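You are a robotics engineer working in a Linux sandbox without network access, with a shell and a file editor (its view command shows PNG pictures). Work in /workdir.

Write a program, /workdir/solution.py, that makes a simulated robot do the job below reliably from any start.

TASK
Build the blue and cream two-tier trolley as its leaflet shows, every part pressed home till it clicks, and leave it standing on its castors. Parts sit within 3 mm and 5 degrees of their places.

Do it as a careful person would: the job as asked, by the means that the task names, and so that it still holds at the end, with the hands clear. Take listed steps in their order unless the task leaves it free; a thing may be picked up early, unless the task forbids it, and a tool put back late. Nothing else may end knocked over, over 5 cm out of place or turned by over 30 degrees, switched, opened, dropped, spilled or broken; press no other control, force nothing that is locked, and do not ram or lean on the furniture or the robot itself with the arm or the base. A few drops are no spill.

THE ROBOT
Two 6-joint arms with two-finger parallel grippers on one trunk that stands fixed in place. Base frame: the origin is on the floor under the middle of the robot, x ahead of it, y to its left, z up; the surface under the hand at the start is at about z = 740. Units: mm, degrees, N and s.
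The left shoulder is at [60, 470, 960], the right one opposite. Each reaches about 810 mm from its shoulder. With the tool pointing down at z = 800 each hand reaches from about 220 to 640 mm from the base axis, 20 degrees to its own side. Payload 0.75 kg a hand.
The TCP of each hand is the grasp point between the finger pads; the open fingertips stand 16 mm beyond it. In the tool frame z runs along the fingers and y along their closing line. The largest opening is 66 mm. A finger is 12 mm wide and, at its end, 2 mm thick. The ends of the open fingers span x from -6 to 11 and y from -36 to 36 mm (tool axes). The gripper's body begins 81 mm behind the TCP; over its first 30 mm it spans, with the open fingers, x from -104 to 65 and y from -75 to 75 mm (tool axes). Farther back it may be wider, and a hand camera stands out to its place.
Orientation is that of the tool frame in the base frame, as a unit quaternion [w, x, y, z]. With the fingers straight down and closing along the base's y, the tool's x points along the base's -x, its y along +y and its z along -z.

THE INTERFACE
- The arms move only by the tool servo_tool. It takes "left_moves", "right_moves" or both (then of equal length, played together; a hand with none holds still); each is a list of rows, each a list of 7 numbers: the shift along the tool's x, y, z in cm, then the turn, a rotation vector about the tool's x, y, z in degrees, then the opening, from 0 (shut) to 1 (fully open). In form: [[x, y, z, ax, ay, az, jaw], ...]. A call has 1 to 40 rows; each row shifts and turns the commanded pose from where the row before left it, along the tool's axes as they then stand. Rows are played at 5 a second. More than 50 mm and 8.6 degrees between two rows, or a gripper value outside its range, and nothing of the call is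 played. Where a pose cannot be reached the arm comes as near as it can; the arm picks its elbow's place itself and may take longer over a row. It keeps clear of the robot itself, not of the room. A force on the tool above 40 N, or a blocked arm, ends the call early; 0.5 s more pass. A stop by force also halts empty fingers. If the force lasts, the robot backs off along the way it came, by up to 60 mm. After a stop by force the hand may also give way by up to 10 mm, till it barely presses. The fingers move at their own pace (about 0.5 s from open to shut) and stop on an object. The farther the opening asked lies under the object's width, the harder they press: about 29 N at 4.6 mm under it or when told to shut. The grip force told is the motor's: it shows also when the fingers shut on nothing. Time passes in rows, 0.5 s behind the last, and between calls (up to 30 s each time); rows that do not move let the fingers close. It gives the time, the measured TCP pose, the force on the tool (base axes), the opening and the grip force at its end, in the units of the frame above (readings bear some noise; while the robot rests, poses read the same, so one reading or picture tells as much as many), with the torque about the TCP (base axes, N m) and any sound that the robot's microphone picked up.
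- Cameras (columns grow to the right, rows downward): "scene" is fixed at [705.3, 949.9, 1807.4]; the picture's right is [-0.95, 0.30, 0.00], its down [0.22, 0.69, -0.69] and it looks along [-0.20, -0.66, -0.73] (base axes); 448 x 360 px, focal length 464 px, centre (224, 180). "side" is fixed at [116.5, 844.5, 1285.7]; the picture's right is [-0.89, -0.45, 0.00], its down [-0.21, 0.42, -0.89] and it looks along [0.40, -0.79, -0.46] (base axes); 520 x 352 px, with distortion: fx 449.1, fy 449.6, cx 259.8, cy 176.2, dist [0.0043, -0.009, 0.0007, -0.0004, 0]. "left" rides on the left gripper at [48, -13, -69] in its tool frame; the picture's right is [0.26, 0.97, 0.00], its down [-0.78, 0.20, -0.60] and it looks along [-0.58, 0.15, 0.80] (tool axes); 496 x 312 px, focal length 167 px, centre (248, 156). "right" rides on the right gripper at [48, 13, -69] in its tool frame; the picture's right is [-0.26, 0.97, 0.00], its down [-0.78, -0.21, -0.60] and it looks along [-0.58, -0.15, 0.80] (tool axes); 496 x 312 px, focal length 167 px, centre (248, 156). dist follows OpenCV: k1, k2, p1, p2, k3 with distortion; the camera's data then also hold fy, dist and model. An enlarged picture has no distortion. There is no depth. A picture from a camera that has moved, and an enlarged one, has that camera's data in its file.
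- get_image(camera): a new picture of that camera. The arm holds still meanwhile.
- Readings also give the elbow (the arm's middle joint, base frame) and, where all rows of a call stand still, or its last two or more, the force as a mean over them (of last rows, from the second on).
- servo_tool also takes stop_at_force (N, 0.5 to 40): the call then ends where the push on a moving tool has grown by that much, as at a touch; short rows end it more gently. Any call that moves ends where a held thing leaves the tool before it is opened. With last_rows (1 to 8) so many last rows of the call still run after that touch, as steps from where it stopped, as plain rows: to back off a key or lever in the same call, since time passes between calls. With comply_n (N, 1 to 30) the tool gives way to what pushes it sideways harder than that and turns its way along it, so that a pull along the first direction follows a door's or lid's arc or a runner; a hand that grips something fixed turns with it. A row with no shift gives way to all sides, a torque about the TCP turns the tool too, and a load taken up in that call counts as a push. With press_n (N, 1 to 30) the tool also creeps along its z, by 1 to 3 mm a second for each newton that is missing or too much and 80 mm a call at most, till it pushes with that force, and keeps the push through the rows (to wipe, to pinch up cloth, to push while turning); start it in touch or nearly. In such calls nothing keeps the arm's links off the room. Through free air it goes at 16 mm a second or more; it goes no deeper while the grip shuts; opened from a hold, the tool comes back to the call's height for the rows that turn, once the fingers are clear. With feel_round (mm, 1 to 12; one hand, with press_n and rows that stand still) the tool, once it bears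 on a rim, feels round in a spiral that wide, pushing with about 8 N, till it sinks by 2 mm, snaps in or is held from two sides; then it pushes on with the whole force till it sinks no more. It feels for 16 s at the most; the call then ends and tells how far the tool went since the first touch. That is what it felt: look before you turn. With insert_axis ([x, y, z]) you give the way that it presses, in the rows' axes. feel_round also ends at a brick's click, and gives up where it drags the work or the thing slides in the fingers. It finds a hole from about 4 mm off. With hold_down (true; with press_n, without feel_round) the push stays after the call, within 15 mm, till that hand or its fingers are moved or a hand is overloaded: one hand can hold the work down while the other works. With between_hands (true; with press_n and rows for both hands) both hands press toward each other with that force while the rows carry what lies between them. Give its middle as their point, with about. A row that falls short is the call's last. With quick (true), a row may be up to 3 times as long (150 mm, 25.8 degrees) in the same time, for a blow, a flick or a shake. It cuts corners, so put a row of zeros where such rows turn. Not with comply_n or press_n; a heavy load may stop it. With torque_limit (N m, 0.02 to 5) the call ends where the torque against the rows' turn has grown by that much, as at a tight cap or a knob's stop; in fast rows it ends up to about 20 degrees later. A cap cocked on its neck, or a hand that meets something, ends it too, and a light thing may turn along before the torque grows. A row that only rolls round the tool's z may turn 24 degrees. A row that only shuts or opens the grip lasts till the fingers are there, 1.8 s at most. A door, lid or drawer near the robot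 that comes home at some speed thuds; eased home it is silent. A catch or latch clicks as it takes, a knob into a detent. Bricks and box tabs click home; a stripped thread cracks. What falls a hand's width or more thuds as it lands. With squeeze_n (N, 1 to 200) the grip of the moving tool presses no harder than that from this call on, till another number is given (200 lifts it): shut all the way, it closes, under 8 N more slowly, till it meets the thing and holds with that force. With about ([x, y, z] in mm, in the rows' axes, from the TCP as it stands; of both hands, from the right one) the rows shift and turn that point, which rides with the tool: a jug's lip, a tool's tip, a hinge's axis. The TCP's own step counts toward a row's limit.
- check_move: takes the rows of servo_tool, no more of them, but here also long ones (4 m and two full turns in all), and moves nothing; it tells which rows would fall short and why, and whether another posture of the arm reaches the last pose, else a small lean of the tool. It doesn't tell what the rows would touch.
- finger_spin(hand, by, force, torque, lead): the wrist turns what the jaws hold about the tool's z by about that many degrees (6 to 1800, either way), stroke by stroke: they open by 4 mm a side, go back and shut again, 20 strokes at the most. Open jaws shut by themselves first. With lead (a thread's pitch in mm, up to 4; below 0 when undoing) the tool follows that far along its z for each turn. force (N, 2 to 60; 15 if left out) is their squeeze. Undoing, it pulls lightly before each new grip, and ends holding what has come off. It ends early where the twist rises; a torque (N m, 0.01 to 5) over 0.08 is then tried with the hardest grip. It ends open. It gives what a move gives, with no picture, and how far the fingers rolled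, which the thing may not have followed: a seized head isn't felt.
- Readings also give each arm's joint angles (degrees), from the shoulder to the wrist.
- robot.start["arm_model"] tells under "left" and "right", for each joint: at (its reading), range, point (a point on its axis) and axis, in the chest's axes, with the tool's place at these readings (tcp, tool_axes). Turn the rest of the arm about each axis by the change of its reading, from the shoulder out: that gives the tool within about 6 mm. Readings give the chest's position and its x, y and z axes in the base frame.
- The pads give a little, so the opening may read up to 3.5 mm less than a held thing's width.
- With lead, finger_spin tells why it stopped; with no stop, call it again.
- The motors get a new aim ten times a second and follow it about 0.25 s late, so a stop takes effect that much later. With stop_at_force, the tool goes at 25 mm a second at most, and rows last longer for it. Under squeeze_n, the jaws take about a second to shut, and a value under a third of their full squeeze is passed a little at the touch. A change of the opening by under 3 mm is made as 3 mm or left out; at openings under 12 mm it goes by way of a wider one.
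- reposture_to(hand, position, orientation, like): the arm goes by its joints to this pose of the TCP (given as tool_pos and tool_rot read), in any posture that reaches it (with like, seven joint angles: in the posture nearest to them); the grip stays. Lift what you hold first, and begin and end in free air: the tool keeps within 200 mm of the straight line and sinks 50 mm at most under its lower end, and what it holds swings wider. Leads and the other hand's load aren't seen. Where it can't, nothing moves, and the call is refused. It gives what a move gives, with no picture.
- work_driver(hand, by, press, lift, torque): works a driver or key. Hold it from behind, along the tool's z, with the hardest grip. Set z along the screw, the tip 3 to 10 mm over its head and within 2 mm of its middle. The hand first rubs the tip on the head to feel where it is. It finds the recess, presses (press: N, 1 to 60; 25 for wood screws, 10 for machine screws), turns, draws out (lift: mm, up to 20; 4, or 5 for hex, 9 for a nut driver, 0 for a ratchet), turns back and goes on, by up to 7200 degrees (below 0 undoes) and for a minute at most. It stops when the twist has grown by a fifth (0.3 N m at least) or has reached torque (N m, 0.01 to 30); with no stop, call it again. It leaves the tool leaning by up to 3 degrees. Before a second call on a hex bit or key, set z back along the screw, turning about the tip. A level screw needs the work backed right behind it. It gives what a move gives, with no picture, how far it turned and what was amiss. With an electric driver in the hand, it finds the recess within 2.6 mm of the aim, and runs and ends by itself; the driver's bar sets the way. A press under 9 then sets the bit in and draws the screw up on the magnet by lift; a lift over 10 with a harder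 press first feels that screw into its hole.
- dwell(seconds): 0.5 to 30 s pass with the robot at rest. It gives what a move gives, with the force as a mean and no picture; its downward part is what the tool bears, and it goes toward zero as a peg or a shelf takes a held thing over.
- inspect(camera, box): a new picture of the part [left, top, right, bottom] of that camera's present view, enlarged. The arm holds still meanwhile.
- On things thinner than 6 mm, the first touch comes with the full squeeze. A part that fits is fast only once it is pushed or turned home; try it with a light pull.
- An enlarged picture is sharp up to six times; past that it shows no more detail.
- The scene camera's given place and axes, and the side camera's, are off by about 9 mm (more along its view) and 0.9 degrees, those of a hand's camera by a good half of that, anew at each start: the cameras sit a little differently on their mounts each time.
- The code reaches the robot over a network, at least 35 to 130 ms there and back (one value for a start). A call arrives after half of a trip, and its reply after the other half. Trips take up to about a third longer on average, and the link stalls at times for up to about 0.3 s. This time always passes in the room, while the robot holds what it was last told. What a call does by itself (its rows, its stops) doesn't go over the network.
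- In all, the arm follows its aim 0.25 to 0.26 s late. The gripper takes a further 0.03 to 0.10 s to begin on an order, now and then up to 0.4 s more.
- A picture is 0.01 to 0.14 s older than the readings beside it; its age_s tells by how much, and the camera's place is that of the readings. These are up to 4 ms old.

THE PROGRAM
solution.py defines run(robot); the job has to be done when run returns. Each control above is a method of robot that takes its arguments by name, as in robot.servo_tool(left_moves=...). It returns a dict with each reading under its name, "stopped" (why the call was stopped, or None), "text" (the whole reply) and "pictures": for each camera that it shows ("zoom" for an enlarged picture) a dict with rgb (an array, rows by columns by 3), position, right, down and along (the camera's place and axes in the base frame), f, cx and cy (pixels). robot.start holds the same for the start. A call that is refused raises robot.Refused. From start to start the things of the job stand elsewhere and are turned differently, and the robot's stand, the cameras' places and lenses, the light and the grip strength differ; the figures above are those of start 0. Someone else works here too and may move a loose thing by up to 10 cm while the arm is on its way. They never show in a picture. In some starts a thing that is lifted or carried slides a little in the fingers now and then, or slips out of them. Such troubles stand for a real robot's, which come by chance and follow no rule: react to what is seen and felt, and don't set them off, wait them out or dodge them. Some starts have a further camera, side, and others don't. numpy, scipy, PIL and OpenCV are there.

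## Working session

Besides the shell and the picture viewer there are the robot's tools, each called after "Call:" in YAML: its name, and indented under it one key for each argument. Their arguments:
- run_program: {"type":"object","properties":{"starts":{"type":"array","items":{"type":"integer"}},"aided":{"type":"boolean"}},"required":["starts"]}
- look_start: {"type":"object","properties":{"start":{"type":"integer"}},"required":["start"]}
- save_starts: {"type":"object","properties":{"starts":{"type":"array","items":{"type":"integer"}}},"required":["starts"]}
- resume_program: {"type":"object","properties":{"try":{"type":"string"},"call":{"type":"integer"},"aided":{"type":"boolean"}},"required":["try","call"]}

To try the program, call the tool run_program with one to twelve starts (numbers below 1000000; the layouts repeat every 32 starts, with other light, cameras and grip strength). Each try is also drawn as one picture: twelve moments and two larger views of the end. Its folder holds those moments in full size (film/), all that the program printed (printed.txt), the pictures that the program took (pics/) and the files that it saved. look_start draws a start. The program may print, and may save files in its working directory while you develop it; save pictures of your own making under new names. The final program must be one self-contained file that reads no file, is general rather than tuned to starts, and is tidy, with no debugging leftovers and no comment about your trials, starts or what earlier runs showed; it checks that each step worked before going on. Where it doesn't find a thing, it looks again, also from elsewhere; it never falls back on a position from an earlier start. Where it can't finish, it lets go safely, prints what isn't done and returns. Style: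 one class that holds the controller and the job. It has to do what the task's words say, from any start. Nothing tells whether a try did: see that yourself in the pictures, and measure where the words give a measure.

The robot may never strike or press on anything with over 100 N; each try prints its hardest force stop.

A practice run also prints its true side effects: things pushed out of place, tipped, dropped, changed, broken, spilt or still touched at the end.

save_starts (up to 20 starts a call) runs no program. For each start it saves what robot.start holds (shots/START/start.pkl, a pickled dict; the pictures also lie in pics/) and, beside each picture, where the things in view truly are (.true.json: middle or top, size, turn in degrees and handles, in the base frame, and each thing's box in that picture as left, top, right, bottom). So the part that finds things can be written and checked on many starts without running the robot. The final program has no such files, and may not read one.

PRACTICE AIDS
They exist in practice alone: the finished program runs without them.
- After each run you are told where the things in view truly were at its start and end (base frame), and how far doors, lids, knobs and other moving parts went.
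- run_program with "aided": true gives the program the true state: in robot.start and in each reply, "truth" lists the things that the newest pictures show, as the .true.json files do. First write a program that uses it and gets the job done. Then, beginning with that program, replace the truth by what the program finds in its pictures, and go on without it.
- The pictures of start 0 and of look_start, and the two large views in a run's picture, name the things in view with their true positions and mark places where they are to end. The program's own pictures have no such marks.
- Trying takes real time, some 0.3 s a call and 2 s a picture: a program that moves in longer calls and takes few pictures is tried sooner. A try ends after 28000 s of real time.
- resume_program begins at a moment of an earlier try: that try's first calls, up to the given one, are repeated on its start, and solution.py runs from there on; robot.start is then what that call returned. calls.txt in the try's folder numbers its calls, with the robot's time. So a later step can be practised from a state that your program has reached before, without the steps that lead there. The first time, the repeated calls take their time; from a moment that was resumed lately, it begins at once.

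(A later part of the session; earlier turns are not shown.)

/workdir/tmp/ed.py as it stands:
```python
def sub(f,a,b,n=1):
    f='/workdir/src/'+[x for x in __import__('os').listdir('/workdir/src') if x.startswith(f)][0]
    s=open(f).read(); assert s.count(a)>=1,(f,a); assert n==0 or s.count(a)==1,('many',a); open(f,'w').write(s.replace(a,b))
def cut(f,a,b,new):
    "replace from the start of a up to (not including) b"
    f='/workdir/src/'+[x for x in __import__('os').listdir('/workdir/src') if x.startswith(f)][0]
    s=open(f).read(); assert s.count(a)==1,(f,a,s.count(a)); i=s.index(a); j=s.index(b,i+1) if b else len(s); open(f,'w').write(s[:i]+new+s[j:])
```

```bash
cd /workdir && head -c 29000 src/70_handle.py
```

```text
    # ------------------------------------------------------------ taking and leaving

    def holds(self, hand):
        hold = self.arms[hand].hold
        return hold is not None and HOLDS[hold][1] < self.width(hand) < HOLDS[hold][2]

    def expect(self, condition, trouble):
        if not condition:
            raise RuntimeError(trouble)

    def carry(self, hand, posture):
        self.expect(self.travel(hand, posture) and self.holds(hand), f"the {hand} hand lost its load or met something")

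    def close_in(self, ways, hold):
        """Takes the hands down the planned ways and shuts them."""
        for way in ways:
            self.expect(self.settle(way.hand, way.poses[-1], PAD, 0.6), "the fingers met something")
        self.grip([way.hand for way in ways], 0)
        for way in ways:
            self.arms[way.hand].hold = hold
        self.note("took", hold, [self.width(way.hand) for way in ways])
        self.expect(all(self.holds(way.hand) for way in ways), f"the fingers missed the {hold}")

    def let_go(self, hands, back=45):
        """Opens the fingers of a hand, or of both, a little and draws them back."""
        hands = [hands] if hands in HANDS else hands
        self.grip(hands, HOLDS[self.arms[hands[0]].hold][0])
        for hand in hands:
            self.arms[hand].hold, self.arms[hand].load = None, np.zeros((0, 4))
        self.glide({hand: self.pose(hand) @ shift(-Z * back) for hand in hands})

    def plan_grasp(self, hand, name, hold, then=None, margin=0):
        """The best way to take a part; then may list ways, in poses of the part, of which one is to follow."""
        poses, cost, inside = grasps(hold, self.parts[name].T)
        inside = np.broadcast_to(inside, poses.shape)
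        if then is not None:
            cost = cost + self.effort(hand, then @ inv(inside)[:, None, None]).min(1) + np.maximum(60 + 100 * inside[:, 2, 2], 0) / 2
        way = self.plan(hand, approach(poses), cost, margin, opening=HOLDS[hold][0], ignore=[name, "arm"])
        if way:
            way.hold, way.inside = hold, inside[way.index]
        return way

    def note_grip(self, way):
        """Notes how the part lies in the fingers, which have centred it between them."""
        arm, miss = self.arms[way.hand], inv(self.pose(way.hand)) @ way.poses[-1]
        arm.inside = frame(about(1, rotvec(miss[:3, :3])[1]), miss[:3, 3] * [1, 0, 1]) @ way.inside

    def load_spheres(self, hand):
        arm = self.arms[hand]
        spheres = {"wheel": [[0, 0, 0, 39]], "stem": [[5, 0, 28, 28]], "hood": [[5, 0, 28, 28]], "cap": [[0, 0, 12, 14]],
                   "lump": [[0, 0, 12, 14]],
                   "tube": [[0, 0, z, 11] for z in range(6, 180, 14)],
                   "wall": grid(np.linspace(-136, 136, 9), np.linspace(-75, 75, 5), [17], [27]).T}[arm.hold]
        arm.load = np.c_[place(arm.inside, np.array(spheres)[:, :3]), np.array(spheres)[:, 3]]

    def take(self, name, way):
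        """Picks up a part by a planned way, if a last look shows it where it was."""
        hand, arm, part = way.hand, self.arms[way.hand], self.parts[name]
        self.park(OTHER[hand])
        self.grip(hand, HOLDS[way.hold][0])
        self.expect(self.travel(hand, way.q[0]), "the arm met something")
        view = self.read(self.picture(hand, part.point, 90), part.kind)
        self.note("last look", agreement([view], part.T, part.kind), way.cost, way.q[-1])
        self.expect(agreement([view], part.T, part.kind) > 0.3, f"the {part.kind} has moved")
        self.close_in([way], way.hold)
        self.note_grip(way)
        self.forget(name)
        self.expect(self.glide({hand: shift(Z * 55) @ self.pose(hand)}) and self.holds(hand), "the part slipped out")
        self.load_spheres(hand)

    def hand_over(self, giver, hold, grips, extra, turns):
        """Passes a part to the other hand.

        The grips are tool poses in the part's axes, each with an extra cost; turns are ways to hold the part out.
        """
        taker, arm = OTHER[giver], self.arms[giver]
        x, y, index = grid((330, 380, 430), (-80, 0, 80), range(len(turns)))
        meetings = frame(turns[index.astype(int)], np.c_[x, y, 0 * x + TABLE + 170])
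        cost = (self.effort(taker, approach(meetings[:, None] @ grips, (90, 0))) + extra).min(1) + np.abs(y) / 20
        self.park(taker)
        way = self.plan(giver, meetings[:, None] @ inv(arm.inside), cost, margin=15, ignore=["arm"])
        self.expect(way, "the hands can't meet")
        self.note("meet", meetings[way.index][:3, 3], meetings[way.index][:3, 2], way.cost, way.q[-1])
        self.carry(giver, way.q[0])
        self.grip(taker, HOLDS[hold][0])
        way = self.plan(taker, approach(self.pose(giver) @ arm.inside @ grips, (90, 0)), extra, ignore=["arm"])
        self.expect(way and self.travel(taker, way.q[0]), "the hands can't meet")
        self.note("taker", way.cost, way.q[-1])
        way.inside = inv(grips[way.index])
        self.settle(taker, self.pose(giver) @ arm.inside @ grips[way.index] @ shift(-Z * 30), PAD, 1.5)
        way.poses[-1] = self.pose(giver) @ arm.inside @ grips[way.index]
        self.close_in([way], hold)
        way.poses[-1] = self.pose(giver) @ arm.inside @ grips[way.index]
        self.note("handed", (inv(self.pose(taker)) @ way.poses[-1])[:3, 3], rotvec((inv(self.pose(taker)) @ way.poses[-1])[:3, :3]))
        self.note_grip(way)
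        self.let_go(giver, 80)
        self.load_spheres(taker)
        self.expect(self.holds(taker), "the part slipped out")

    def clearance(self, points, ignore=()):
        """How far points on the table are from the nearest solid."""
        return np.min([box_distance(solid, points + Z * up) for name, solid in self.solids.items()
                       for up in (3, 20, 50) if name not in ignore], 0)

    def lay_down(self, hand, taker, away=False):
        """Lays a held castor or cap on a free place where the taker can get it well; if asked, away from the site."""
        arm, shoulder = self.arms[hand], self.arms[taker].shoulder
        kind, hold = ("cap", "cap") if arm.hold in ("cap", "lump") else ("castor", "stem")
        spots = self.spots[norm(self.spots - arm.shoulder) < 720]
        if away:
            spots = spots[~self.crowding(spots, 75)]
        worth = (np.minimum(self.clearance(spots), 70) - np.maximum(norm(spots - shoulder) - 540, 0) / 3
                 - np.maximum(norm(spots - arm.shoulder) - 560, 0) / 5 - norm(spots - self.pose(hand)[:3, 3]) / 30)
        spot, yaw = grid(np.argsort(-worth)[:120:3], range(0, 360, 20))
        base = frame(about(2, yaw), spots[spot.astype(int)])
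        ends = place(base, [[-25, 0, 0], [22, 0, 0]])
        cost = 3 * np.maximum(30 - self.clearance(ends.reshape(-1, 3)).reshape(-1, 2).min(1), 0) - worth[spot.astype(int)]
        again = base[:, None] @ fingers(25 if kind == "cap" else -31, np.array([0, 180]), [-15 * (kind != "cap"), 0, 6])
        q = self.inverse(taker, again.reshape(-1, 4, 4), self.home(taker))
        free = self.room(taker, q, HOLDS[hold][0], np.zeros((0, 4)), ["arm", "table"]) > 6
        cost += np.minimum(np.where(free, strain(q), np.inf).reshape(-1, 2).min(1), 100)
        if arm.hold == "wheel":
            pitch = np.arange(-45, 46, 15)
            path = np.array([[-30, 0, 70], [-30, 0, 41], [-10, 0, 30], [7, 0, 20], [15, 0, 17.3]])
            moves, extra = shift(path) @ turn(1, pitch)[:, None], pitch ** 2 / 80
        else:
            R = np.array({"stem": [about(1, 59), about(1, 75)], "cap": [about(1, 90), about(1, 80)], "lump": [about(1, 90)] * 2,
                          "hood": [about(2, 90) @ about(0, 45), about(2, -90) @ about(0, -45)]}[arm.hold])
            T = frame(R) @ shift(-MIDDLE[kind])
            lowest = place(T, np.vstack(SHAPES[kind]))[..., 2].min(1)
            moves, extra = shift((np.array([50, 15, 1.5]) - lowest[:, None])[..., None] * Z) @ T[:, None], np.array([0, 5])
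        ways = (base[:, None, None] @ moves @ inv(arm.inside)).reshape(-1, *moves.shape[1:])
        way = self.plan(hand, ways, (cost[:, None] + extra).ravel(), opening=HOLDS[arm.hold][0], load=np.zeros((0, 4)))
        self.expect(way, "there is no free place on the table")
        point = base[way.index // len(extra), :3, 3]
        self.note("lay", point, yaw[way.index // len(extra)], way.cost, way.q[-1])
        self.carry(hand, way.q[0])
        self.settle(hand, way.poses[1], tolerance=1.5)
        self.follow({hand: np.concatenate([between(a, b, 3) for a, b in zip(way.poses[1:], way.poses[2:])])})
        self.let_go(hand)
        self.register(kind, point + Z * 10)

    def shift_part(self, name, taker, away=False):
        """Moves a part, with whichever hand can, to where the taker can get it well. False if neither can.

        If asked, the taker's own hand lays it away from the trolley's site.
        """
        part = self.parts[name]
        holds = ["cap", "lump"] if part.kind == "cap" else ["wheel"] * int(abs(part.T[2, 1]) < 0.6) + ["stem"] * int(slope(part.T) < 40)
        for margin in (0, -3, -7):
            ways = [way for hand in HANDS for hold in holds if (way := self.plan_grasp(hand, name, hold, margin=margin))]
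            self.note("shift", part.point, [(way.hand, way.hold, int(way.cost)) for way in ways])
            if ways:
                way = min(ways, key=lambda way: way.cost + 30 * (way.hold == "stem") + 60 * (way.hand != taker))
                self.take(name, way)
                self.lay_down(way.hand, taker, away and way.hand == taker)
                return True
        return False

    def push(self, goals, point, steps=PUSHES):
        """Presses ever harder down on a point of one tool or both, which are to end at the goals.

        True if something clicked.
        """
        snaps, loads, aims = self.snaps, {}, {}
        for hand, T in goals.items():
            q = self.joints(hand)
            self.swing(hand, q)
            loads[hand], aims[hand] = torques(q + self.arms[hand].offsets, point, -Z), place(T, point)
        for force, *lean in steps:
            commands = {}
            for hand, T in goals.items():
                q = self.inverse(hand, frame(rot([*lean, 0]) @ T[:3, :3], aims[hand]) @ shift(-point))
                commands[hand] = [command_for(q, np.clip(loads[hand] / 0.08, -1, 1), force * loads[hand])]
            if np.isnan(list(commands.values())).any() or any(self.arms[hand].command is None for hand in goals):
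                break
            self.play(commands)
            misses = np.array([place(self.pose(hand), point) - place(T, point) for hand, T in goals.items()])
            aims = {hand: aims[hand] - 0.6 * miss * [1, 1, 0] for hand, miss in zip(goals, misses)}
            self.note("push", force, lean, *misses, [self.reading[hand + "_ft_force"] for hand in goals])
            if self.snaps > snaps or misses[:, 2].min() < -7 or norm(misses[:, :2]).max() > 10:
                break
        for hand in goals:
            self.swing(hand, self.joints(hand))
        return self.snaps > snaps

    def recheck(self, name, hand, move=False):
        """Measures a tray again from where the hand is; from elsewhere, if that shows too little."""
        tray = self.trays[name]
        floor = shift(Z * FLOOR * (tray[2, 2] > 0))
        found = not move and find_pattern(self.picture(hand), tray @ floor)
        moved = found and norm(place(found.T @ inv(floor), SOCKETS) - place(tray, SOCKETS)).max()
        self.note("recheck", name, found and (len(found.points), found.lead), moved)
        if found and len(found.points) > 25 and (moved < 8 or found.lead > 2.5):
            self.set_tray(name, level(found.T, tray[2, 3]))
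        else:
            looker = hand if move else OTHER[hand]
            self.expect(self.locate_tray(name, tray, looker, 1), f"the {name} tray is not to be seen")
            self.park(looker)

    # ------------------------------------------------------------ the castors

    def socket(self, tray, corner, top):
        """The mouth of a socket, on the rim's side or on the underside."""
        return place(self.trays[tray], SOCKETS[corner] + Z * TRAY[2] * top)

    def hook_ways(self, hand, mouth, kind, yaws):
        """Poses of a part on its way into a socket, from above it to home, for each yaw and way to lean.

        It leans along the arm, which is stiff that way and gives way sideways.
        """
        along, up, lean, _ = np.r_[[HOOKS[kind][0] + [0, 30, 0, 0]], HOOKS[kind], [[0, -SEAT[kind], 0, 0]]].T
        toward = unit((self.arms[hand].shoulder - mouth) * [1, 1, 0])
        return np.concatenate([frame(rot(np.outer(lean, np.cross(Z, ahead))), mouth + np.outer(along, ahead) + np.outer(up, Z))
                               @ turn(2, yaws)[:, None] for ahead in (toward, -toward)[:1 + (kind != "castor")]])

    def watch(self, hand, kind):
        """Has the other hand measure how a part has come to lie in the fingers."""
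        arm, tool, views = self.arms[hand], self.pose(hand), []
        T = tool @ arm.inside
        side = tool[:3, 1] * np.sign(tool[:3, 1] @ (self.arms[OTHER[hand]].shoulder - T[:3, 3]))
        direction = unit((side + (0.4 if kind == "tube" else 1.5) * tool[:3, 2]) * [1, 1, 0]) + 0.6 * Z
        for _ in range(2):
            view = self.look(OTHER[hand], place(T, Z * 8), 180, 70, direction=direction, avoid=views, ignore=self.trays)
            if view:
                view.covered = self.covered(view)
                views.append(view)
        self.park(OTHER[hand])
        if not views:
            return
        spin = turn(2, heading(arm.inside[1]) - 90)
        T, score = track(views, T @ spin, kind)
        self.note("watch", len(views), score, (inv(tool @ arm.inside @ spin) @ T)[:3, 3], rotvec((inv(tool @ arm.inside @ spin) @ T)[:3, :3]))
        for view in views: view.tube, view.was = T, tool @ arm.inside @ spin
        self.expect(score > 0.37, f"the {kind} isn't where it was in the fingers")
        arm.inside = inv(tool) @ T @ inv(spin)

    def plan_insertion(self, hand, kind, ways, inside):
        return self.plan(hand, ways[:, [0, 1, 8, 11, -1]] @ inv(inside), margin=0 if kind == "tube" else -2,
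                         opening=HOLDS["hood" if kind == "castor" else kind][0], load=np.zeros((0, 4)))

    def insert(self, hand, kind, tray, corner, yaws):
        """Hooks the leaning part's low edge into a socket that faces up, rights the part and presses it home."""
        arm, top, hook = self.arms[hand], kind != "castor", HOOKS[kind]
        mouth = self.socket(tray, corner, top)
        ways = self.hook_ways(hand, mouth, kind, yaws)
        way = self.plan_insertion(hand, kind, ways, arm.inside)
        self.expect(way, f"a {kind}'s socket can't be reached")
        self.note("insert", corner, way.index, way.cost, way.q[-1])
        self.carry(hand, way.q[0])
        for attempt in range(4):
            if attempt:
                self.recheck(tray, OTHER[hand] if top else hand, top)
            now = self.socket(tray, corner, top)
            path = shift(now - mouth) @ ways[way.index]
            if top:
                self.settle(hand, shift(Z * 10) @ path[1] @ inv(arm.inside), tolerance=3)
                self.watch(hand, kind)
            poses, tip, snaps = path @ inv(arm.inside), arm.inside[:3, 3], self.snaps
            self.expect(self.settle(hand, poses[1], tip, 0.7) and self.holds(hand), f"the {kind} met something")
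            self.follow({hand: poses[2:-1]}, np.outer(hook[1:, 3], -Z), tip)
            gone = place(self.pose(hand), tip) - now
            self.note("hooked", gone, self.width(hand))
            if self.snaps > snaps or gone[2] < -4.5 and self.push({hand: shift(gone * [1, 1, 0]) @ poses[-1]}, tip):
                self.fitted[kind].add(corner)
                self.let_go(hand)
                return self.set_tray(tray, shift(gone * [1, 1, 0]) @ self.trays[tray])
            self.swing(hand, self.joints(hand))
            self.glide({hand: shift(Z * (now[2] + 25 - place(self.pose(hand), tip)[2])) @ self.pose(hand)}, 5)
            self.glide({hand: poses[0]})
        raise RuntimeError(f"a {kind} didn't click")

    def fetch_castor(self, hand):
        """Picks up a castor by its stem, with the wheel hanging down."""
        for _ in range(4):
            name = self.find("castor", hand)
            T = self.parts[name].T
            way = 20 < slope(T) < 42 and T[2, 0] < -0.7 and self.plan_grasp(hand, name, "stem")
            if way and way.cost < 70:
                return self.take(name, way)
            self.expect(self.shift_part(name, hand), "a castor can't be reached")
        raise RuntimeError("no castor could be taken by its stem")

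    def fit_castor(self, corner):
        """One hand holds a castor out by its stem; the other takes it across the hood and presses it in."""
        mouth = self.socket("blue", corner, False)
        hand, outward = self.nearer(mouth), heading(mouth - place(self.trays["blue"], SOCKETS[corner] * X))
        self.fetch_castor(OTHER[hand])
        yaw, tilt = grid(SIDE[hand] * np.arange(30, 151, 15), (45, 59))
        trails = np.array([outward]) if abs(outward) > 90 else np.arange(0, 360, 15)
        ends = self.hook_ways(hand, mouth, "castor", trails)[:, [0, -1]]
        extra = self.effort(hand, ends @ HOOD_GRIPS[:, None, None]).min(1) + 60 * (1 + HOOD_GRIPS[:, 2, 2])
        self.hand_over(OTHER[hand], "hood", HOOD_GRIPS, extra, about(2, yaw) @ about(1, tilt))
        self.park(hand)
        self.recheck("blue", OTHER[hand], True)
        self.insert(hand, "castor", "blue", corner, trails)

    # ------------------------------------------------------------ turning the tray over

    def choose_site(self):
        """Where the trolley is to stand: within reach of both hands and clear of the other things."""
        x, y = grid(range(400, 561, 5), range(-160, 101, 5))
        sites = frame(about(2, 90), np.c_[x, y, 0 * x + TABLE + CASTOR_HEIGHT])
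        outline = place(sites, flat(grid(np.linspace(-149, 149, 21), np.linspace(-88, 88, 11)).T, -CASTOR_HEIGHT + 5))
        gaps = {name: box_distance(solid, outline).min(1) for name, solid in self.solids.items()
                if name not in self.trolley() and not (name in self.parts and self.parts[name].kind != "tube")}
        elbow_room = np.min([gap for name, gap in gaps.items() if name not in BLOCKS], 0)
        reach = np.max([norm(place(sites, SOCKETS[corner]) - self.arms[hand].shoulder) for hand, corner in zip(HANDS, (1, 3))], 0)
        cost = (x / 4 + np.maximum(reach - 600, 0) ** 2 / 60 + 10 * np.maximum(27 - np.min(list(gaps.values()), 0), 0)
                + np.maximum(80 - elbow_room, 0) ** 2 / 60)
        self.note("site", sites[cost.argmin(), :3, 3], cost.min())
        return sites[cost.argmin()]

    def crowding(self, points, margin=65):
        """Whether points on the table lie near, under or behind the blue tray or its site."""
        return np.any([(np.abs(points[..., 1] - y) < TRAY[0] / 2 + margin) & (points[..., 0] > x - TRAY[1] / 2 - margin)
                       for x, y in (self.site[:2, 3], self.trays["blue"][:2, 3])], 0)

    def clear_site(self):
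        """Moves small parts out of the trolley's way, so that two caps lie within easy reach of each hand.

        Returns the places of those that could not be reached.
        """
        stuck = []
        for _ in range(14):
            names = sorted(self.parts, key=lambda name: (self.parts[name].kind != "cap", self.parts[name].point[1]))
            for name, taker in zip(names, ["right", "right", "left", "left"] + [None] * len(names)):
                part, hand = self.parts[name], self.nearer(self.parts[name].point)
                taker = taker if taker and part.kind == "cap" else hand
                wrong = self.crowding(part.point) or taker != hand and norm(part.point - self.arms[taker].shoulder) > 640
                if wrong and part.kind != "tube" and all(norm(part.point - point) > 10 for point in stuck):
                    self.park(OTHER[hand])
                    name = self.examine(name, hand)
                    if name and not self.shift_part(name, taker, True):
                        stuck.append(self.parts[name].point)
                    break
            else:
                break
        return stuck

    def make_room(self):
        """Clears the site; if a part or a far socket is out of reach, it also draws the tray nearer."""
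        self.site = self.choose_site()
        stuck, tray = self.clear_site(), self.trays["blue"]
        mouths = place(tray, SOCKETS)
        if not stuck and max(norm(mouth - self.arms[self.nearer(mouth)].shoulder) for mouth in mouths) < 700:
            return
        x, y = grid(np.arange(0, min(self.site[0, 3] - 30 - tray[0, 3], -1), -5), range(-100, 101, 5))
        goals = frame(about(2, 90) @ about(0, 180), tray[:3, 3] + np.c_[x, y, 0 * x])
        outline = flat(grid(np.linspace(-149, 149, 31), (-88, 0, 88)).T, 26)
        gaps = [self.clearance(place(goals, outline) - np.c_[x, y, 0 * x][:, None] * back, self.trolley()) for back in (0, 0.4)]
        cost = x + np.abs(goals[:, 1, 3]) / 2 + 20 * np.maximum(10 - np.min(gaps, (0, 2)), 0)
        for point in stuck:
            cost -= np.minimum([box_distance(tray_box(goal), point) for goal in goals], 90)
        self.note("slide", goals[cost.argmin(), :3, 3], cost.min())
        self.move_by_wheels(lambda tray: np.r_[[tray], between(tray, goals[cost.argmin()], 15)])
        self.let_go(HANDS)
        self.park("right")
        self.recheck("blue", "left", True)
        self.site = self.choose_site()
        self.clear_site()

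    def move_tray(self, paths):
        self.expect(self.follow(paths) and all(map(self.holds, paths)), "the tray slipped or met something")

    def move_by_wheels(self, course):
        """Takes the upturned tray by its near castors through the poses that course lists for it."""
        for hand in HANDS:
            self.park(hand)
        self.recheck("blue", self.nearer(self.trays["blue"][:3, 3]), True)
        poses, ways, paths = course(self.trays["blue"]), [], {}
        for hand in HANDS:
            axles = place(poses, [SOCKETS[0, 0] * SIDE[hand], -SOCKETS[0, 1] - AXLE[0], SEAT["castor"] - AXLE[2]])
            axles[16:, 2] -= 1.5
            pitch, flip = grid(range(-55, 1, 5), (0, 180))
            path = (frame(about(2, heading(poses[:, :3, 0]) - 90), axles) @ turn(1, pitch)[:, None]
                    @ fingers(0, flip, -10 * Z)[:, None])
            way = self.plan(hand, np.concatenate([approach(path[:, 0], (60, 25)), path[:, [8, 15, -1, 0]]], 1),
                            pitch ** 2 / 150, opening=HOLDS["wheel"][0], ignore=self.trolley() + ["arm"])
            self.expect(way, "the tray's castors can't be reached")
            self.note("raise", pitch[way.index], way.cost, way.q[-2])
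            self.grip(hand, HOLDS["wheel"][0])
            self.expect(self.travel(hand, way.q[0]), "the arm met something")
            ways.append(way)
            paths[hand] = path[way.index, 1:]
        self.close_in(ways, "wheel")
        self.move_tray(paths)
        self.set_tray("blue", poses[-1])

    def raising(self, tray):
        """The tray's poses while its near side rises, until it stands on its far rim."""
        hinge = shift([0, TRAY[1] / 2, TRAY[2]])
        edge = place(tray, hinge[:3, 3])
        drawn = frame(about(2, 90) @ about(0, 180), [min(520, edge[0] - 35), (edge[1] + self.site[1, 3]) / 2, TABLE])
        bases = np.r_[[tray @ hinge], between(tray @ hinge, drawn, 15), [drawn] * 8]
        return bases @ turn(0, 3.0 * np.arange(len(bases))) @ inv(hinge)

    def set_tray_upright(self):
        """Pinches the standing tray's short walls, one hand after the other, and turns it onto its castors.

        Once the lower castors touch the table, the hands only sink, and the tray pivots between the fingers.
        """
        tray, pivot = self.trays["blue"], shift([0, -35, 23])
        poses = between(tray, self.site, 28)
        to_turn = norm(rotvec(poses[:, :3, :3] @ self.site[:3, :3].T))
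        lowest = np.minimum(place(poses, [0, TRAY[1] / 2, TRAY[2]])[:, 2], place(poses, [0, 88, -21.3])[:, 2] - 13.8)
        poses[:, 2, 3] += TABLE - lowest + np.interp(range(28), [0, 2, 6, 10], [4, 8, 8, -1])
        paths = {}
        for hand in HANDS:
            if self.arms[hand].hold:
                self.let_go(hand, 60)
            pitch, flip, lag = grid(range(15, 41, 5), (0, 180), (30, 40, 50, 60, 68))
            held = poses @ pivot @ turn(0, np.minimum(to_turn - lag[:, None], 0)) @ inv(pivot)
            grips = wall_grips(0 * lag + WALLS[0] * SIDE[hand], pivot[1, 3] + 11 * np.tan(np.radians(pitch)), -pitch, flip)
            ways = np.concatenate([approach(tray @ grips, (60, 0)), held @ grips[:, None]], 1)
            way = self.plan(hand, ways, np.where(lag - pitch > 39, np.inf, (pitch + lag) / 3),
                            opening=HOLDS["wall"][0], ignore=self.trolley() + ["arm"])
            self.expect(way, "the tray's walls can't be reached")
            self.note("pinch", pitch[way.index], flip[way.index], lag[way.index], way.cost, way.q[1], way.q[-1])
            way.poses = way.poses[:2]
            self.expect(self.travel(hand, way.q[0]), "the arm met something")
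            self.grip(hand, HOLDS["wall"][0])
            self.picture(hand)
            self.close_in([way], "wall")
            paths[hand] = held[way.index] @ inv(tray) @ self.pose(hand)
        self.move_tray(paths)
        self.picture("left")
        self.set_tray("blue", self.site)
        self.let_go(HANDS)

    def turn_over(self):
        self.move_by_wheels(self.raising)
        self.set_tray_upright()
        self.park("right")
        self.expect(self.locate_tray("blue", self.site, "left"), "the blue tray doesn't stand on its castors")

    # ------------------------------------------------------------ the tubes

    def fetch_tube(self):
        """Picks up the loose tube that lies nearest to the trolley. Returns the hand that has it."""
        name = min((name for name, part in self.parts.items() if part.kind == "tube"),
                   key=lambda name: norm(self.parts[name].point - self.trays["blue"][:3, 3]))
        hand = self.nearer(self.parts[name].point)
        way = self.plan_grasp(hand, name, "tube")
        self.expect(way, "a tube can't be reached")
        self.take(name, way)
        return hand

    def fit_tube(self, corner):
        """Stands a tube in a socket of the blue tray, with the hand on that side."""
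        hand, giver = self.nearer(self.socket("blue", corner, True)), self.fetch_tube()
        yaws = np.arange(0, 360, 15)
        if giver != hand:
            arm = self.arms[giver]
            arm.inside = arm.inside @ END_FOR_END
            side, pitch, flip = grid(range(-60, 61, 30), (10, 20, 30), (0, 180))
            grips = turn(2, heading(inv(arm.inside)[:3, 2]) + side) @ tube_grips(55, pitch, flip, 10)
            ends = self.hook_ways(hand, self.socket("blue", corner, True), "tube", yaws)[:, [0, -1]]
            extra = self.effort(hand, ends @ grips[:, None, None]).min(1) + 30 - pitch
            yaw, tilt, spin = grid(range(0, 360, 45), (0, 45, 90, 135, 180), range(0, 360, 45))
            self.hand_over(giver, "tube", grips, extra, about(2, yaw) @ about(1, tilt) @ about(2, spin))
            self.park(hand)
        self.recheck("blue", OTHER[hand], True)
        self.insert(hand, "tube", "blue", corner, yaws)

    # ------------------------------------------------------------ the cream tray

    def tray_way(self):
        """Poses of the cream tray on its way onto the tubes; its near side leans down and is hooked on first."""
        along, up, lean, _ = np.r_[[LIGHT_HOOK[0] + [0, 25, 0, 0]], LIGHT_HOOK[:-1], TRAY_LANDING].T
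        hinge = Y * SOCKETS[0, 1]
        return (self.trays["blue"] @ shift(hinge + Z * TUBE_TOP) @ turn(0, -lean)
                @ shift(np.outer(up, Z) - np.outer(along, Y) - hinge))

    def fetch_cream_tray(self):
        """Pinches the middle of a long wall and lifts the tray. Returns the hand that has it."""
        hand = self.nearer(self.trays["cream"][:3, 3])
        self.park(OTHER[hand])
        self.expect(self.locate_tray("cream", self.trays["cream"], hand), "the cream tray has moved")
        half, pitch, flip = grid((0, 180), range(-40, 41, 5), (0, 180))
        trays = self.trays["cream"] @ turn(2, half)
        grips = wall_grips(-11 * np.tan(np.radians(pitch)), 0 * pitch + WALLS[1], pitch, flip)
        extra = self.effort(hand, self.tray_way()[[0, -1]] @ grips[:, None]) + np.abs(pitch) / 3
        way = self.plan(hand, approach(trays @ grips, (70, 0)), extra, opening=HOLDS["wall"][0], ignore=["cream", "arm"])
        self.expect(way, "the cream tray can't be reached")
        self.note("cream grip", pitch[way.index], flip[way.index], way.cost, way.q[-1])
        self.grip(hand, HOLDS["wall"]
```

```bash
cd /workdir && tail -c +29001 src/70_handle.py; cat src/90_run.py; cat devb.py
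```

```text
[0])
        self.expect(self.travel(hand, way.q[0]), "the arm met something")
        tray = trays[way.index]
        found = find_pattern(self.picture(hand), tray @ shift(Z * FLOOR))
        self.note("last look", found and (len(found.points), found.lead, (inv(tray) @ found.T)[:3, 3]))
        self.close_in([way], "wall")
        self.arms[hand].inside = inv(self.pose(hand)) @ tray
        del self.solids["cream"]
        self.expect(self.glide({hand: shift(Z * 90) @ self.pose(hand)}) and self.holds(hand), "the tray slipped out")
        self.load_spheres(hand)
        return hand

    def watch_tray(self, hand):
        """Measures, with the hand's own camera, how the tray hangs in the fingers; returns its pose."""
        view, arm = self.picture(hand), self.arms[hand]
        found = find_pattern(view, self.pose(hand) @ arm.inside @ shift(Z * FLOOR))
        self.expect(found and self.holds(hand), "the tray isn't where it was in the fingers")
        inside = inv(self.pose(hand)) @ found.T @ shift(-Z * FLOOR)
        self.note("in hand", len(found.points), found.lead, (inv(arm.inside) @ inside)[:3, 3], rotvec((inv(arm.inside) @ inside)[:3, :3]))
        arm.inside = inside
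        return self.pose(hand) @ inside

    def mount_cream_tray(self):
        """Hooks the cream tray onto the near tubes, lowers it onto the far ones and lets go."""
        hand = self.fetch_cream_tray()
        arm = self.arms[hand]
        self.watch_tray(hand)
        for attempt in range(6):
            self.recheck("blue", OTHER[hand], True)
            way = self.plan(hand, self.tray_way()[None, [0, 1, 8, -1]] @ inv(arm.inside), load=np.zeros((0, 4)))
            self.expect(way, "the tubes' tops can't be reached")
            self.note("mount", way.cost, way.q[-1])
            if not attempt:
                self.carry(hand, way.q[0])
            self.watch_tray(hand)
            poses, hinge = self.tray_way() @ inv(arm.inside), place(arm.inside, Y * SOCKETS[0, 1])
            self.expect(self.settle(hand, poses[1], hinge, 0.6, 4), "the tray met something")
            self.follow({hand: poses[2:]})
            tray = self.watch_tray(hand)
            depths = TUBE_TOP - place(inv(self.trays["blue"]) @ tray, SOCKETS)[:, 2]
            self.note("depths", depths)
            if depths.min() > 4:
                self.let_go(hand)
                self.stacked = True
                return self.set_tray("cream", level(tray, TABLE + CASTOR_HEIGHT + STOREY))
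            self.glide({hand: shift(Z * 25) @ self.pose(hand)}, 3)
            self.glide({hand: shift(Z * 10) @ poses[0]})
        raise RuntimeError("the cream tray didn't go onto the tubes")

    def press(self, points, steps=PUSHES):
        """Presses down on a point for each hand, with shut fingers. True if something clicked."""
        goals = {}
        for hand in HANDS:
            self.park(hand)
        for hand, point in points.items():
            yaw, tilt, roll = grid(range(0, 360, 20), range(0, 61, 10), (0, 90, 180, 270))
            poses = frame(pointing(yaw, tilt, roll), point) @ shift(-PAD)
            way = self.plan(hand, shift(np.outer([60, 10], Z)) @ poses[:, None], tilt / 3 + 10 * (roll % 180 == 0), 3,
                            opening=0, ignore=["cream"])
            self.expect(way, "a place to press can't be reached")
            self.note("press", tilt[way.index], roll[way.index], way.cost, way.q[-1])
            self.grip(hand, 0)
            self.expect(self.travel(hand, way.q[0]) and self.settle(hand, way.poses[1], PAD, 1), "the fingers met something")
            goals[hand] = poses[way.index]
        self.glide(goals, 3)
        clicked = self.push({hand: shift(-2 * Z) @ T for hand, T in goals.items()}, PAD, steps)
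        self.glide({hand: shift(Z * 60) @ self.pose(hand) for hand in goals})
        return clicked

    def press_cream_tray(self):
        self.recheck("cream", "left", True)
        tray = self.trays["cream"]
        self.press({hand: place(tray, [100 * SIDE[hand] * np.sign(tray[1, 0]), 0, FLOOR + 2]) for hand in HANDS})

    # ------------------------------------------------------------ the caps

    def fit_cap(self, corner):
        """Takes a cap by its head and presses it into the top of a corner."""
        mouth, yaws = self.socket("cream", corner, True), np.arange(0, 360, 15)
        owner = self.nearer(mouth)
        for _ in range(4):
            name = self.find("cap", owner)
            for hand in (owner, OTHER[owner]):
                ways = self.hook_ways(hand, mouth, "cap", yaws)
                way = self.plan_grasp(hand, name, "cap", ways[:, [0, -1]])
                if way and self.plan_insertion(hand, "cap", ways, way.inside):
                    self.take(name, way)
                    self.recheck("cream", OTHER[hand], True)
                    return self.insert(hand, "cap", "cream", corner, yaws)
            self.expect(self.shift_part(name, owner, True), "a cap can't be reached")
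        raise RuntimeError("no cap could be taken by its head")

    # ------------------------------------------------------------ the job

    def recover(self):
        """Lays down what the hands hold, draws them clear and measures the trays again."""
        for hand, arm in self.arms.items():
            if self.holds(hand):
                self.glide({hand: shift(Z * 50) @ self.pose(hand)})
            if self.holds(hand):
                self.lay_down(hand, hand)
            arm.hold, arm.load = None, np.zeros((0, 4))
            self.park(hand)
        self.locate_tray("blue", self.trays["blue"], self.nearer(self.trays["blue"][:3, 3]))

    def persist(self, step, *arguments):
        """Does a step of the job; after trouble it puts things in order and tries again."""
        for _ in range(5):
            try:
                return step(*arguments)
            except RuntimeError as trouble:
                print(f"Trouble: {trouble}.")
                self.note("TROUBLE", trouble)
                self.recover()
        raise RuntimeError("it went wrong too often")

    def build(self):
        self.survey()
        for corner in (1, 3):
            self.persist(self.fit_castor, corner)
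        self.persist(self.make_room)
        for corner in (0, 2):
            self.persist(self.fit_castor, corner)
        self.persist(self.make_room)
        self.mark("castors")
        self.persist(self.turn_over)
        self.mark("upright")
        for corner in (3, 2, 1, 0):
            self.persist(self.fit_tube, corner)
        self.mark("tubes")
        self.persist(self.mount_cream_tray)
        self.persist(self.press_cream_tray)
        self.mark("stacked")
        for corner in (3, 1, 2, 0):
            self.persist(self.fit_cap, corner)
        for hand in HANDS:
            self.park(hand)


def run(robot):
    TrolleyBuilder(robot).build()
import sys,pickle,time,traceback,os
from main import *
np.set_printoptions(precision=2,suppress=True,linewidth=190)
class Spy:
    def __init__(s,robot): s._r=robot; s.start=robot.start; s.Refused=robot.Refused; s.calls=[]; s.truth=None; s.n=0
    def __getattr__(s,n):
        def f(**k):
            s.n+=1
            try: r=getattr(s._r,n)(**k)
            except s.Refused as e: s.n-=1; s.owner.note('REFUSED',n,e,np.array(k.get('like',0))); raise
            if r.get('pictures'): s.truth=r.get('truth')
            if r.get('stopped'): s.owner.note('STOPPED',n,r['stopped'])
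            ex=[l for l in r['text'].split('\n') if n not in('get_image','inspect') and not l.startswith(('left','right','chest','t:','truth'))]
            if ex: s.owner.note('TEXT',ex)
            return r
        return f
class Dev(TrolleyBuilder):
    def __init__(s,robot):
        spy=Spy(robot); spy.owner=s; s.views=[]; s.plays=[]; s.tag=''; s.out=open('notes.txt','w'); s.t0=time.time()
        if robot.start['t']>0: spy.start=pickle.load(open('/workdir/shots/0/start.pkl','rb'))
        super().__init__(spy); s.reading=spy.start=robot.start
    def note(s,*a): print('[%d t%.0f v%d]'%(s.robot.n,s.reading['t'],len(s.views)),*[round(float(x),2) if isinstance(x,(float,np.floating)) else x for x in a],file=s.out,flush=True)
    def picture(s,*a,**k):
        V=super().picture(*a,**k); V.truth=s.robot.truth; V.tag=s.tag or sys._getframe(2 if sys._getframe(1).f_code.co_name=='look' else 1).f_code.co_name; V.n=s.robot.n; V.solids=dict(s.solids); s.views.append(V); return V
    def play(s,commands,**k):
        pre={h:(s.joints(h),s.arms[h].command) for h in commands}; r=super().play(commands,**k)
        for h in commands: s.plays.append((s.robot.n,sys._getframe(2).f_code.co_name+'/'+sys._getframe(3).f_code.co_name,h,*pre[h],np.array(commands[h]),s.joints(h),s.arms[h].sense.copy()))
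        return r
    def state(s): return {k:v for k,v in s.__dict__.items() if k not in('robot','reading','views','out','t0','tag','plays')}
    def save(s):
        pickle.dump(dict(log=[Record(**{**{k:v for k,v in vars(V).items() if k not in('evidence','covered','edges')},'rgb':np.clip(V.rgb+.5,0,255).astype(np.uint8)}) for V in s.views],plays=s.plays,state=s.state(),start=s.robot.start),open('log.pkl','wb'))
        s.note('real %.0f s cpu %.0f s'%(time.time()-s.t0,time.process_time()))
    def mark(s,name):
        pickle.dump(s.state(),open('state_%s_%d.pkl'%(name,s.robot.n),'wb')); s.note('MARK',name)
def go(robot,job,cls=Dev):
    s=cls(robot)
    try: job(s)
    except Exception: s.note(traceback.format_exc()); print(traceback.format_exc()[-600:])
    finally: s.save()
def castor_truth(L,near):
    c=min((t for t in L if t['name']=='blue castor'),key=lambda t:norm(np.array(t['centre'])-near)); p=np.array(c['centre'])
    sw=min((t for t in L if 'swivel' in t['name']),key=lambda t:norm(np.array(t['pivot'])-p)); wh=[t for t in L if t['name']==sw['name'].replace('swivel','wheel')][0]
    z=unit(sw['axis']); d=np.array(wh['pivot'])-p; z=z*np.sign(z@d); x=unit(np.cross(wh['axis'],z)); x=x*np.sign(x@d)
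    R=np.c_[x,np.cross(z,x),z]; return frame(R,(p-9*z+wh['pivot']-R@[8.5,0,36.3])/2)
def load(run):
    D=pickle.load(open('/workdir/runs/'+run+'/log.pkl','rb')); s=TrolleyBuilder.__new__(TrolleyBuilder); s.__dict__.update(D['state']); s.reading=D['start']
    for V in D['log']: V.rgb=V.rgb.astype(np.float32)
    return s,D['log']
def overlay(V,T,kind,edges=True):
    im=np.clip(255*(np.clip(V.rgb,0,255)/255)**.6,0,255).astype(np.uint8).copy()
    if edges and hasattr(V,'edges'):
        for u,v in V.edges: cv2.circle(im,(int(u),int(v)),1,(0,255,0),-1)
    for T in (T if isinstance(T,list) else [T]):
        for piece in SHAPES[kind]:
            hull=cv2.convexHull(np.round((np.clip(project(V,place(T,piece)),-4000,4000)-.5)*8).astype(np.int32)); cv2.polylines(im,[hull],True,(255,0,0),1,cv2.LINE_AA,shift=3)
    return im
def resume(s,run,n):
    import glob
    keep=dict(s.solids)
    s.__dict__.update(pickle.load(open(glob.glob('/workdir/runs/%s/state_*_%d.pkl'%(run,n))[0],'rb'))); s.robot.n=n
    for k,v in keep.items(): s.solids.setdefault(k,v)
class Loud(Dev):
    def creep(s,hand,poses,point,*a,**k):
        for T in poses:
            r=super().creep(hand,[T],point,*a,**k); s.note('  creep',place(s.pose(hand),point)-place(T,point),rotvec((inv(T)@s.pose(hand))[:3,:3]),s.arms[hand].sense.round().astype(int),s.reading[hand+'_ft_force'])
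            if not r: return r
        return True
```

```bash
cd /workdir; cat ed.py; cat rep.sh; cat sims.sh; cat tmp/sim.py
```

```text
#!/bin/bash
# rep.sh RUN [regex] [width]
for d in /workdir/runs/$1_start*; do echo "== $(basename $d)"; grep -E "${2:-TROUBLE|Error|real}" $d/notes.txt | cut -c1-${3:-110}; done
export OMP_NUM_THREADS=1; cd /workdir; (python3 tmp/sim.py 0 1 2 3 4 5 6 7 8 9 > tmp/s1.txt 2>&1 &  python3 tmp/sim.py 10 11 12 13 14 15 16 17 18 19 > tmp/s2.txt 2>&1; wait); cat tmp/s1.txt tmp/s2.txt | cut -c1-200
# offline ideal-robot harness: python3 tmp/sim.py [-v] layouts...
import sys; sys.path.insert(0,'/workdir')
from devb import *
import main,json,glob
V='-v' in sys.argv
LEAF={0:(150,0),1:(144,-48),2:(125,-15),4:(158,22),5:(160,48),6:(150,3),13:(150,-12),19:(148,20)}
def truth(n):
    L={}
    for f in glob.glob('/workdir/shots/%d/pics/*.true.json'%n):
        for t in json.load(open(f))['things']: L[(t['name'],tuple(np.round(t['centre'],0)))]=t
    return list(L.values())
main.agreement=lambda *a:1
main.find_pattern=lambda *a:None
main.track=lambda v,T,k:(T,1)
class Sim(TrolleyBuilder):
    def __init__(s,n):
        class R: start=pickle.load(open('/workdir/shots/0/start.pkl','rb')); Refused=KeyError
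        super().__init__(R); s.n=n; s.q={h:s.home(h) for h in HANDS}; s.log=[]; s.moves=0
    def note(s,*a):
        l=' '.join(str(round(float(x),1) if isinstance(x,(float,np.floating)) else x.round().astype(int) if isinstance(x,np.ndarray) else x) for x in a); s.log.append(l)
        if V and a[0] not in('took','last look','watch','handed','hooked','depths','CLICK','taker'): print('   ',l)
    def mark(s,*a): pass
    def survey(s):
        L=truth(s.n); get=lambda n:[t for t in L if t['name']==n]
        x0,y0,_=get('blue trolley tray')[0]['centre']; s.set_tray('blue',frame(about(2,90)@about(0,180),[x0,y0,774]))
        t=get('cream trolley tray')[0]; s.set_tray('cream',frame(about(2,t['yaw']),[*t['centre'][:2],740]))
        dx,dy=LEAF.get(s.n,(135,0)); s.solids['leaflet']=box(shift([x0+dx,y0+dy,740])@turn(1,22)@shift([100,0,150]),[200,445,380])
        for name,p in(('cap strip',(x0-180,y0-40)),('castor block',(x0-155,y0+310))): z=BLOCKS[name][1]; s.solids[name]=box(frame(about(2,90),[*p,740+z[2]/2]),z)
        s.world=[]
        for t in get('blue castor'):
            try: T=castor_truth(L,np.array(t['centre'])); assert norm(place(T,Z*9)-t['centre'])<3
            except Exception: T=frame(about(2,t['yaw']+90)@about(1,59),t['centre'])@shift(-Z*9)
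            s.register('castor',place(T,MIDDLE['castor']),T)
        for t in get('blue end cap'): T=frame(about(2,t['yaw']+90)@about(1,90),t['centre'])@shift(-Z*11); s.register('cap',place(T,MIDDLE['cap']),T)
        tubes=[frame(about(2,(t['yaw']+180)%180-90)@about(1,90),t['centre'])@shift(-Z*90) for t in get('cream tube')]
        s.find_tubes=lambda *a:tubes; s.list_tubes([])
        s.spots=flat(grid(np.arange(x0-250+35,620,10),np.arange(-400,y0+460,10)).T,TABLE)
        s.count={k:sum(p.kind==k for p in s.parts.values()) for k in SHAPES}
    def joints(s,h): return s.q[h]
    def width(s,h): a=s.arms[h]; return a.opening or (np.mean(HOLDS[a.hold][1:]) if a.hold else 0)
    def swing(s,h,q): s.q[h]=q; return True
    def call(s,*a,**k): return True
    def follow(s,paths,*a,**k):
        for h,P in paths.items():
            for T in P:
                q=s.inverse(h,T); s.expect(not np.isnan(q).any(),'out of reach in '+sys._getframe(2).f_code.co_name)
                if np.abs(q-s.q[h]).max()>40: s.note('JUMP',sys._getframe(1).f_code.co_name,sys._getframe(2).f_code.co_name,h,s.q[h],q)
                s.q[h]=q
        return True
    def settle(s,h,T,*a,**k): return s.glide({h:T})
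    def push(s,*a,**k): return True
    def picture(s,h,*a,**k): return Record(T=s.pose(h)@s.arms[h].eye)
    def covered(s,*a): pass
    def read(s,v,*a): return v
    def scan(s,*a): return []
    def find_blue_things(s,*a): pass
    def watch_tray(s,h): return s.pose(h)@s.arms[h].inside
    def locate_tray(s,name,guess,hand,views=2): return s.look(hand,guess[:3,3],230,ignore=[name]) is not None
    def recheck(s,name,hand,move=False): s.expect(s.locate_tray(name,s.trays[name],hand),'no view of tray'); s.park(hand)
    def examine(s,name,hand):
        p=s.parts[name]; views=[]
        for _ in range(3):
            v=s.look(hand,p.point,160,size=120,avoid=views,ignore=[name]); views+=[v] if v else []
        s.expect(views,'no view of part %s'%p.point); return name
    def let_go(s,hands,back=45):
        if hands in HANDS and s.arms[hands].inside is not None: s.left=s.pose(hands)@s.arms[hands].inside; s.left_hold=s.arms[hands].hold
        super().let_go(hands,back)
    def register(s,kind,point,T=None):
        if T is None:
            s.moves+=1; yaw=heading(s.left[:3,2])
            if kind=='cap': T=frame(about(2,yaw)@about(1,90),[*point[:2],749.1])@shift(-MIDDLE[kind])
            else:
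                yaw=float(s.log[-1].split(']')[1].split()[0]); T=frame(about(2,yaw)@about(1,59))@shift(-MIDDLE[kind]); T=shift([*point[:2],740-place(T,np.vstack(SHAPES[kind]))[:,2].min()])@T
        return super().register(kind,point,T)
    def persist(s,step,*a): s.step=(step.__name__,*a); return step(*a)
if __name__=='__main__':
  for n in [int(a) for a in sys.argv[1:] if a!='-v'] or range(20):
    s=Sim(n); t0=time.time()
    try: s.build(); r='ok'
    except (RuntimeError,ValueError) as e: r='FAIL %s %s | %s'%(s.step,e,s.log[-1][:90] if s.log else '')
    print(n,r,'moves',s.moves,'stuck',sum(l.startswith('shift') and l.endswith('[]') for l in s.log),'jumps',sum('JUMP' in l for l in s.log),'%.0fs'%(time.time()-t0),flush=True)
def why(s,hand,q,opening=None,load=None,ignore=()):
    "the tightest (gap, solid, sphere index, pose index) of postures q"
    c,r=s.body(hand,np.atleast_2d(q),opening,load); out=[]
    S=dict(s.solids); S['table']=box(shift([500,0,TABLE-503]),[3000,3000,1000])
    for n,b in S.items():
        if n not in ignore: d=box_distance(b,c)-r; i=np.unravel_index(d.argmin(),d.shape); out.append((round(d.min(),1),n,int(i[1]),int(i[0])))
    if 'arm' not in ignore:
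        o,z=s.body(OTHER[hand],s.joints(OTHER[hand])); d=norm(c[:,:,None]-o)-z-r[:,None]-25; out.append((round(d.min(),1),'arm'))
    return [(float(a),*b) for a,*b in sorted(out)[:2]]
class Why(Sim):
    def plan(s,hand,ways,cost=0,margin=0,**room):
        w=super().plan(hand,ways,cost,margin,**room)
        if w is None:
            arm=s.arms[hand]; q=np.concatenate([unchain(inv(arm.base)@ways,f)-arm.offsets for f in(1,-1)])
            c=np.tile(cost+np.zeros(len(ways)),2)+strain(q).max(1); ok=np.isfinite(c); ok2=ok&~(np.abs(q-np.roll(q,1,1))[:,1:]>50).any((1,2))
            g=np.array([s.room(hand,x,**room).min() for x in q[ok2][:600]])
            s.whys.append((sys._getframe(1).f_code.co_name,hand,'n',len(q),'reach',int((~np.isnan(q).any((1,2))).sum()),'strain',int(ok.sum()),int(ok2.sum()),len(g) and why(s,hand,q[ok2][g.argmax()],**room)))
        return w
    def route(s,hand,goal):
        try: return super().route(hand,goal)
        except RuntimeError: s.whys.append(('route',sys._getframe(2).f_code.co_name,s.joints(hand).round(),why(s,hand,s.joints(hand)),goal.round(),why(s,hand,goal))); raise
def explain(n,k=1):
    s=Why(n); s.whys=[]
    try: s.build(); print(n,'ok')
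    except (RuntimeError,ValueError) as e:
        print(n,s.step,e,'site',s.site is not None and s.site[:2,3])
        for w in s.whys[-k:]: print('    ',*w)
    return s
def plan_view(s,k=.5):
    im=np.full((int(620*k),int(1300*k),3),255,np.uint8); uv=lambda p:np.c_[(620-p[:,1])*k,(800-p[:,0])*k].astype(np.int32)
    for n,b in s.solids.items():
        if n in HANDS or n=='platform': continue
        c=corners(b); 
        if n=='leaflet': c=place(b.T,[[-100,y*b.half[1],z] for y in(1,-1) for z in(-150,-140)])
        col=(200,0,0) if n.startswith('blue') else (0,0,255) if n in s.parts and s.parts[n].kind=='cap' else (0,140,0) if n in s.parts and s.parts[n].kind=='castor' else (90,90,90)
        cv2.polylines(im,[cv2.convexHull(uv(c))],True,col,1)
    if s.site is not None: cv2.polylines(im,[cv2.convexHull(uv(corners(tray_box(s.site))))],True,(255,0,255),1)
    for h in HANDS: cv2.circle(im,tuple(uv(s.arms[h].shoulder[None])[0].tolist()),int(650*k),(200,200,200),1)
    cv2.putText(im,str(getattr(s,'n','')),(5,20),0,.6,(0,0,0)); return imcat: ed.py: No such file or directory
```

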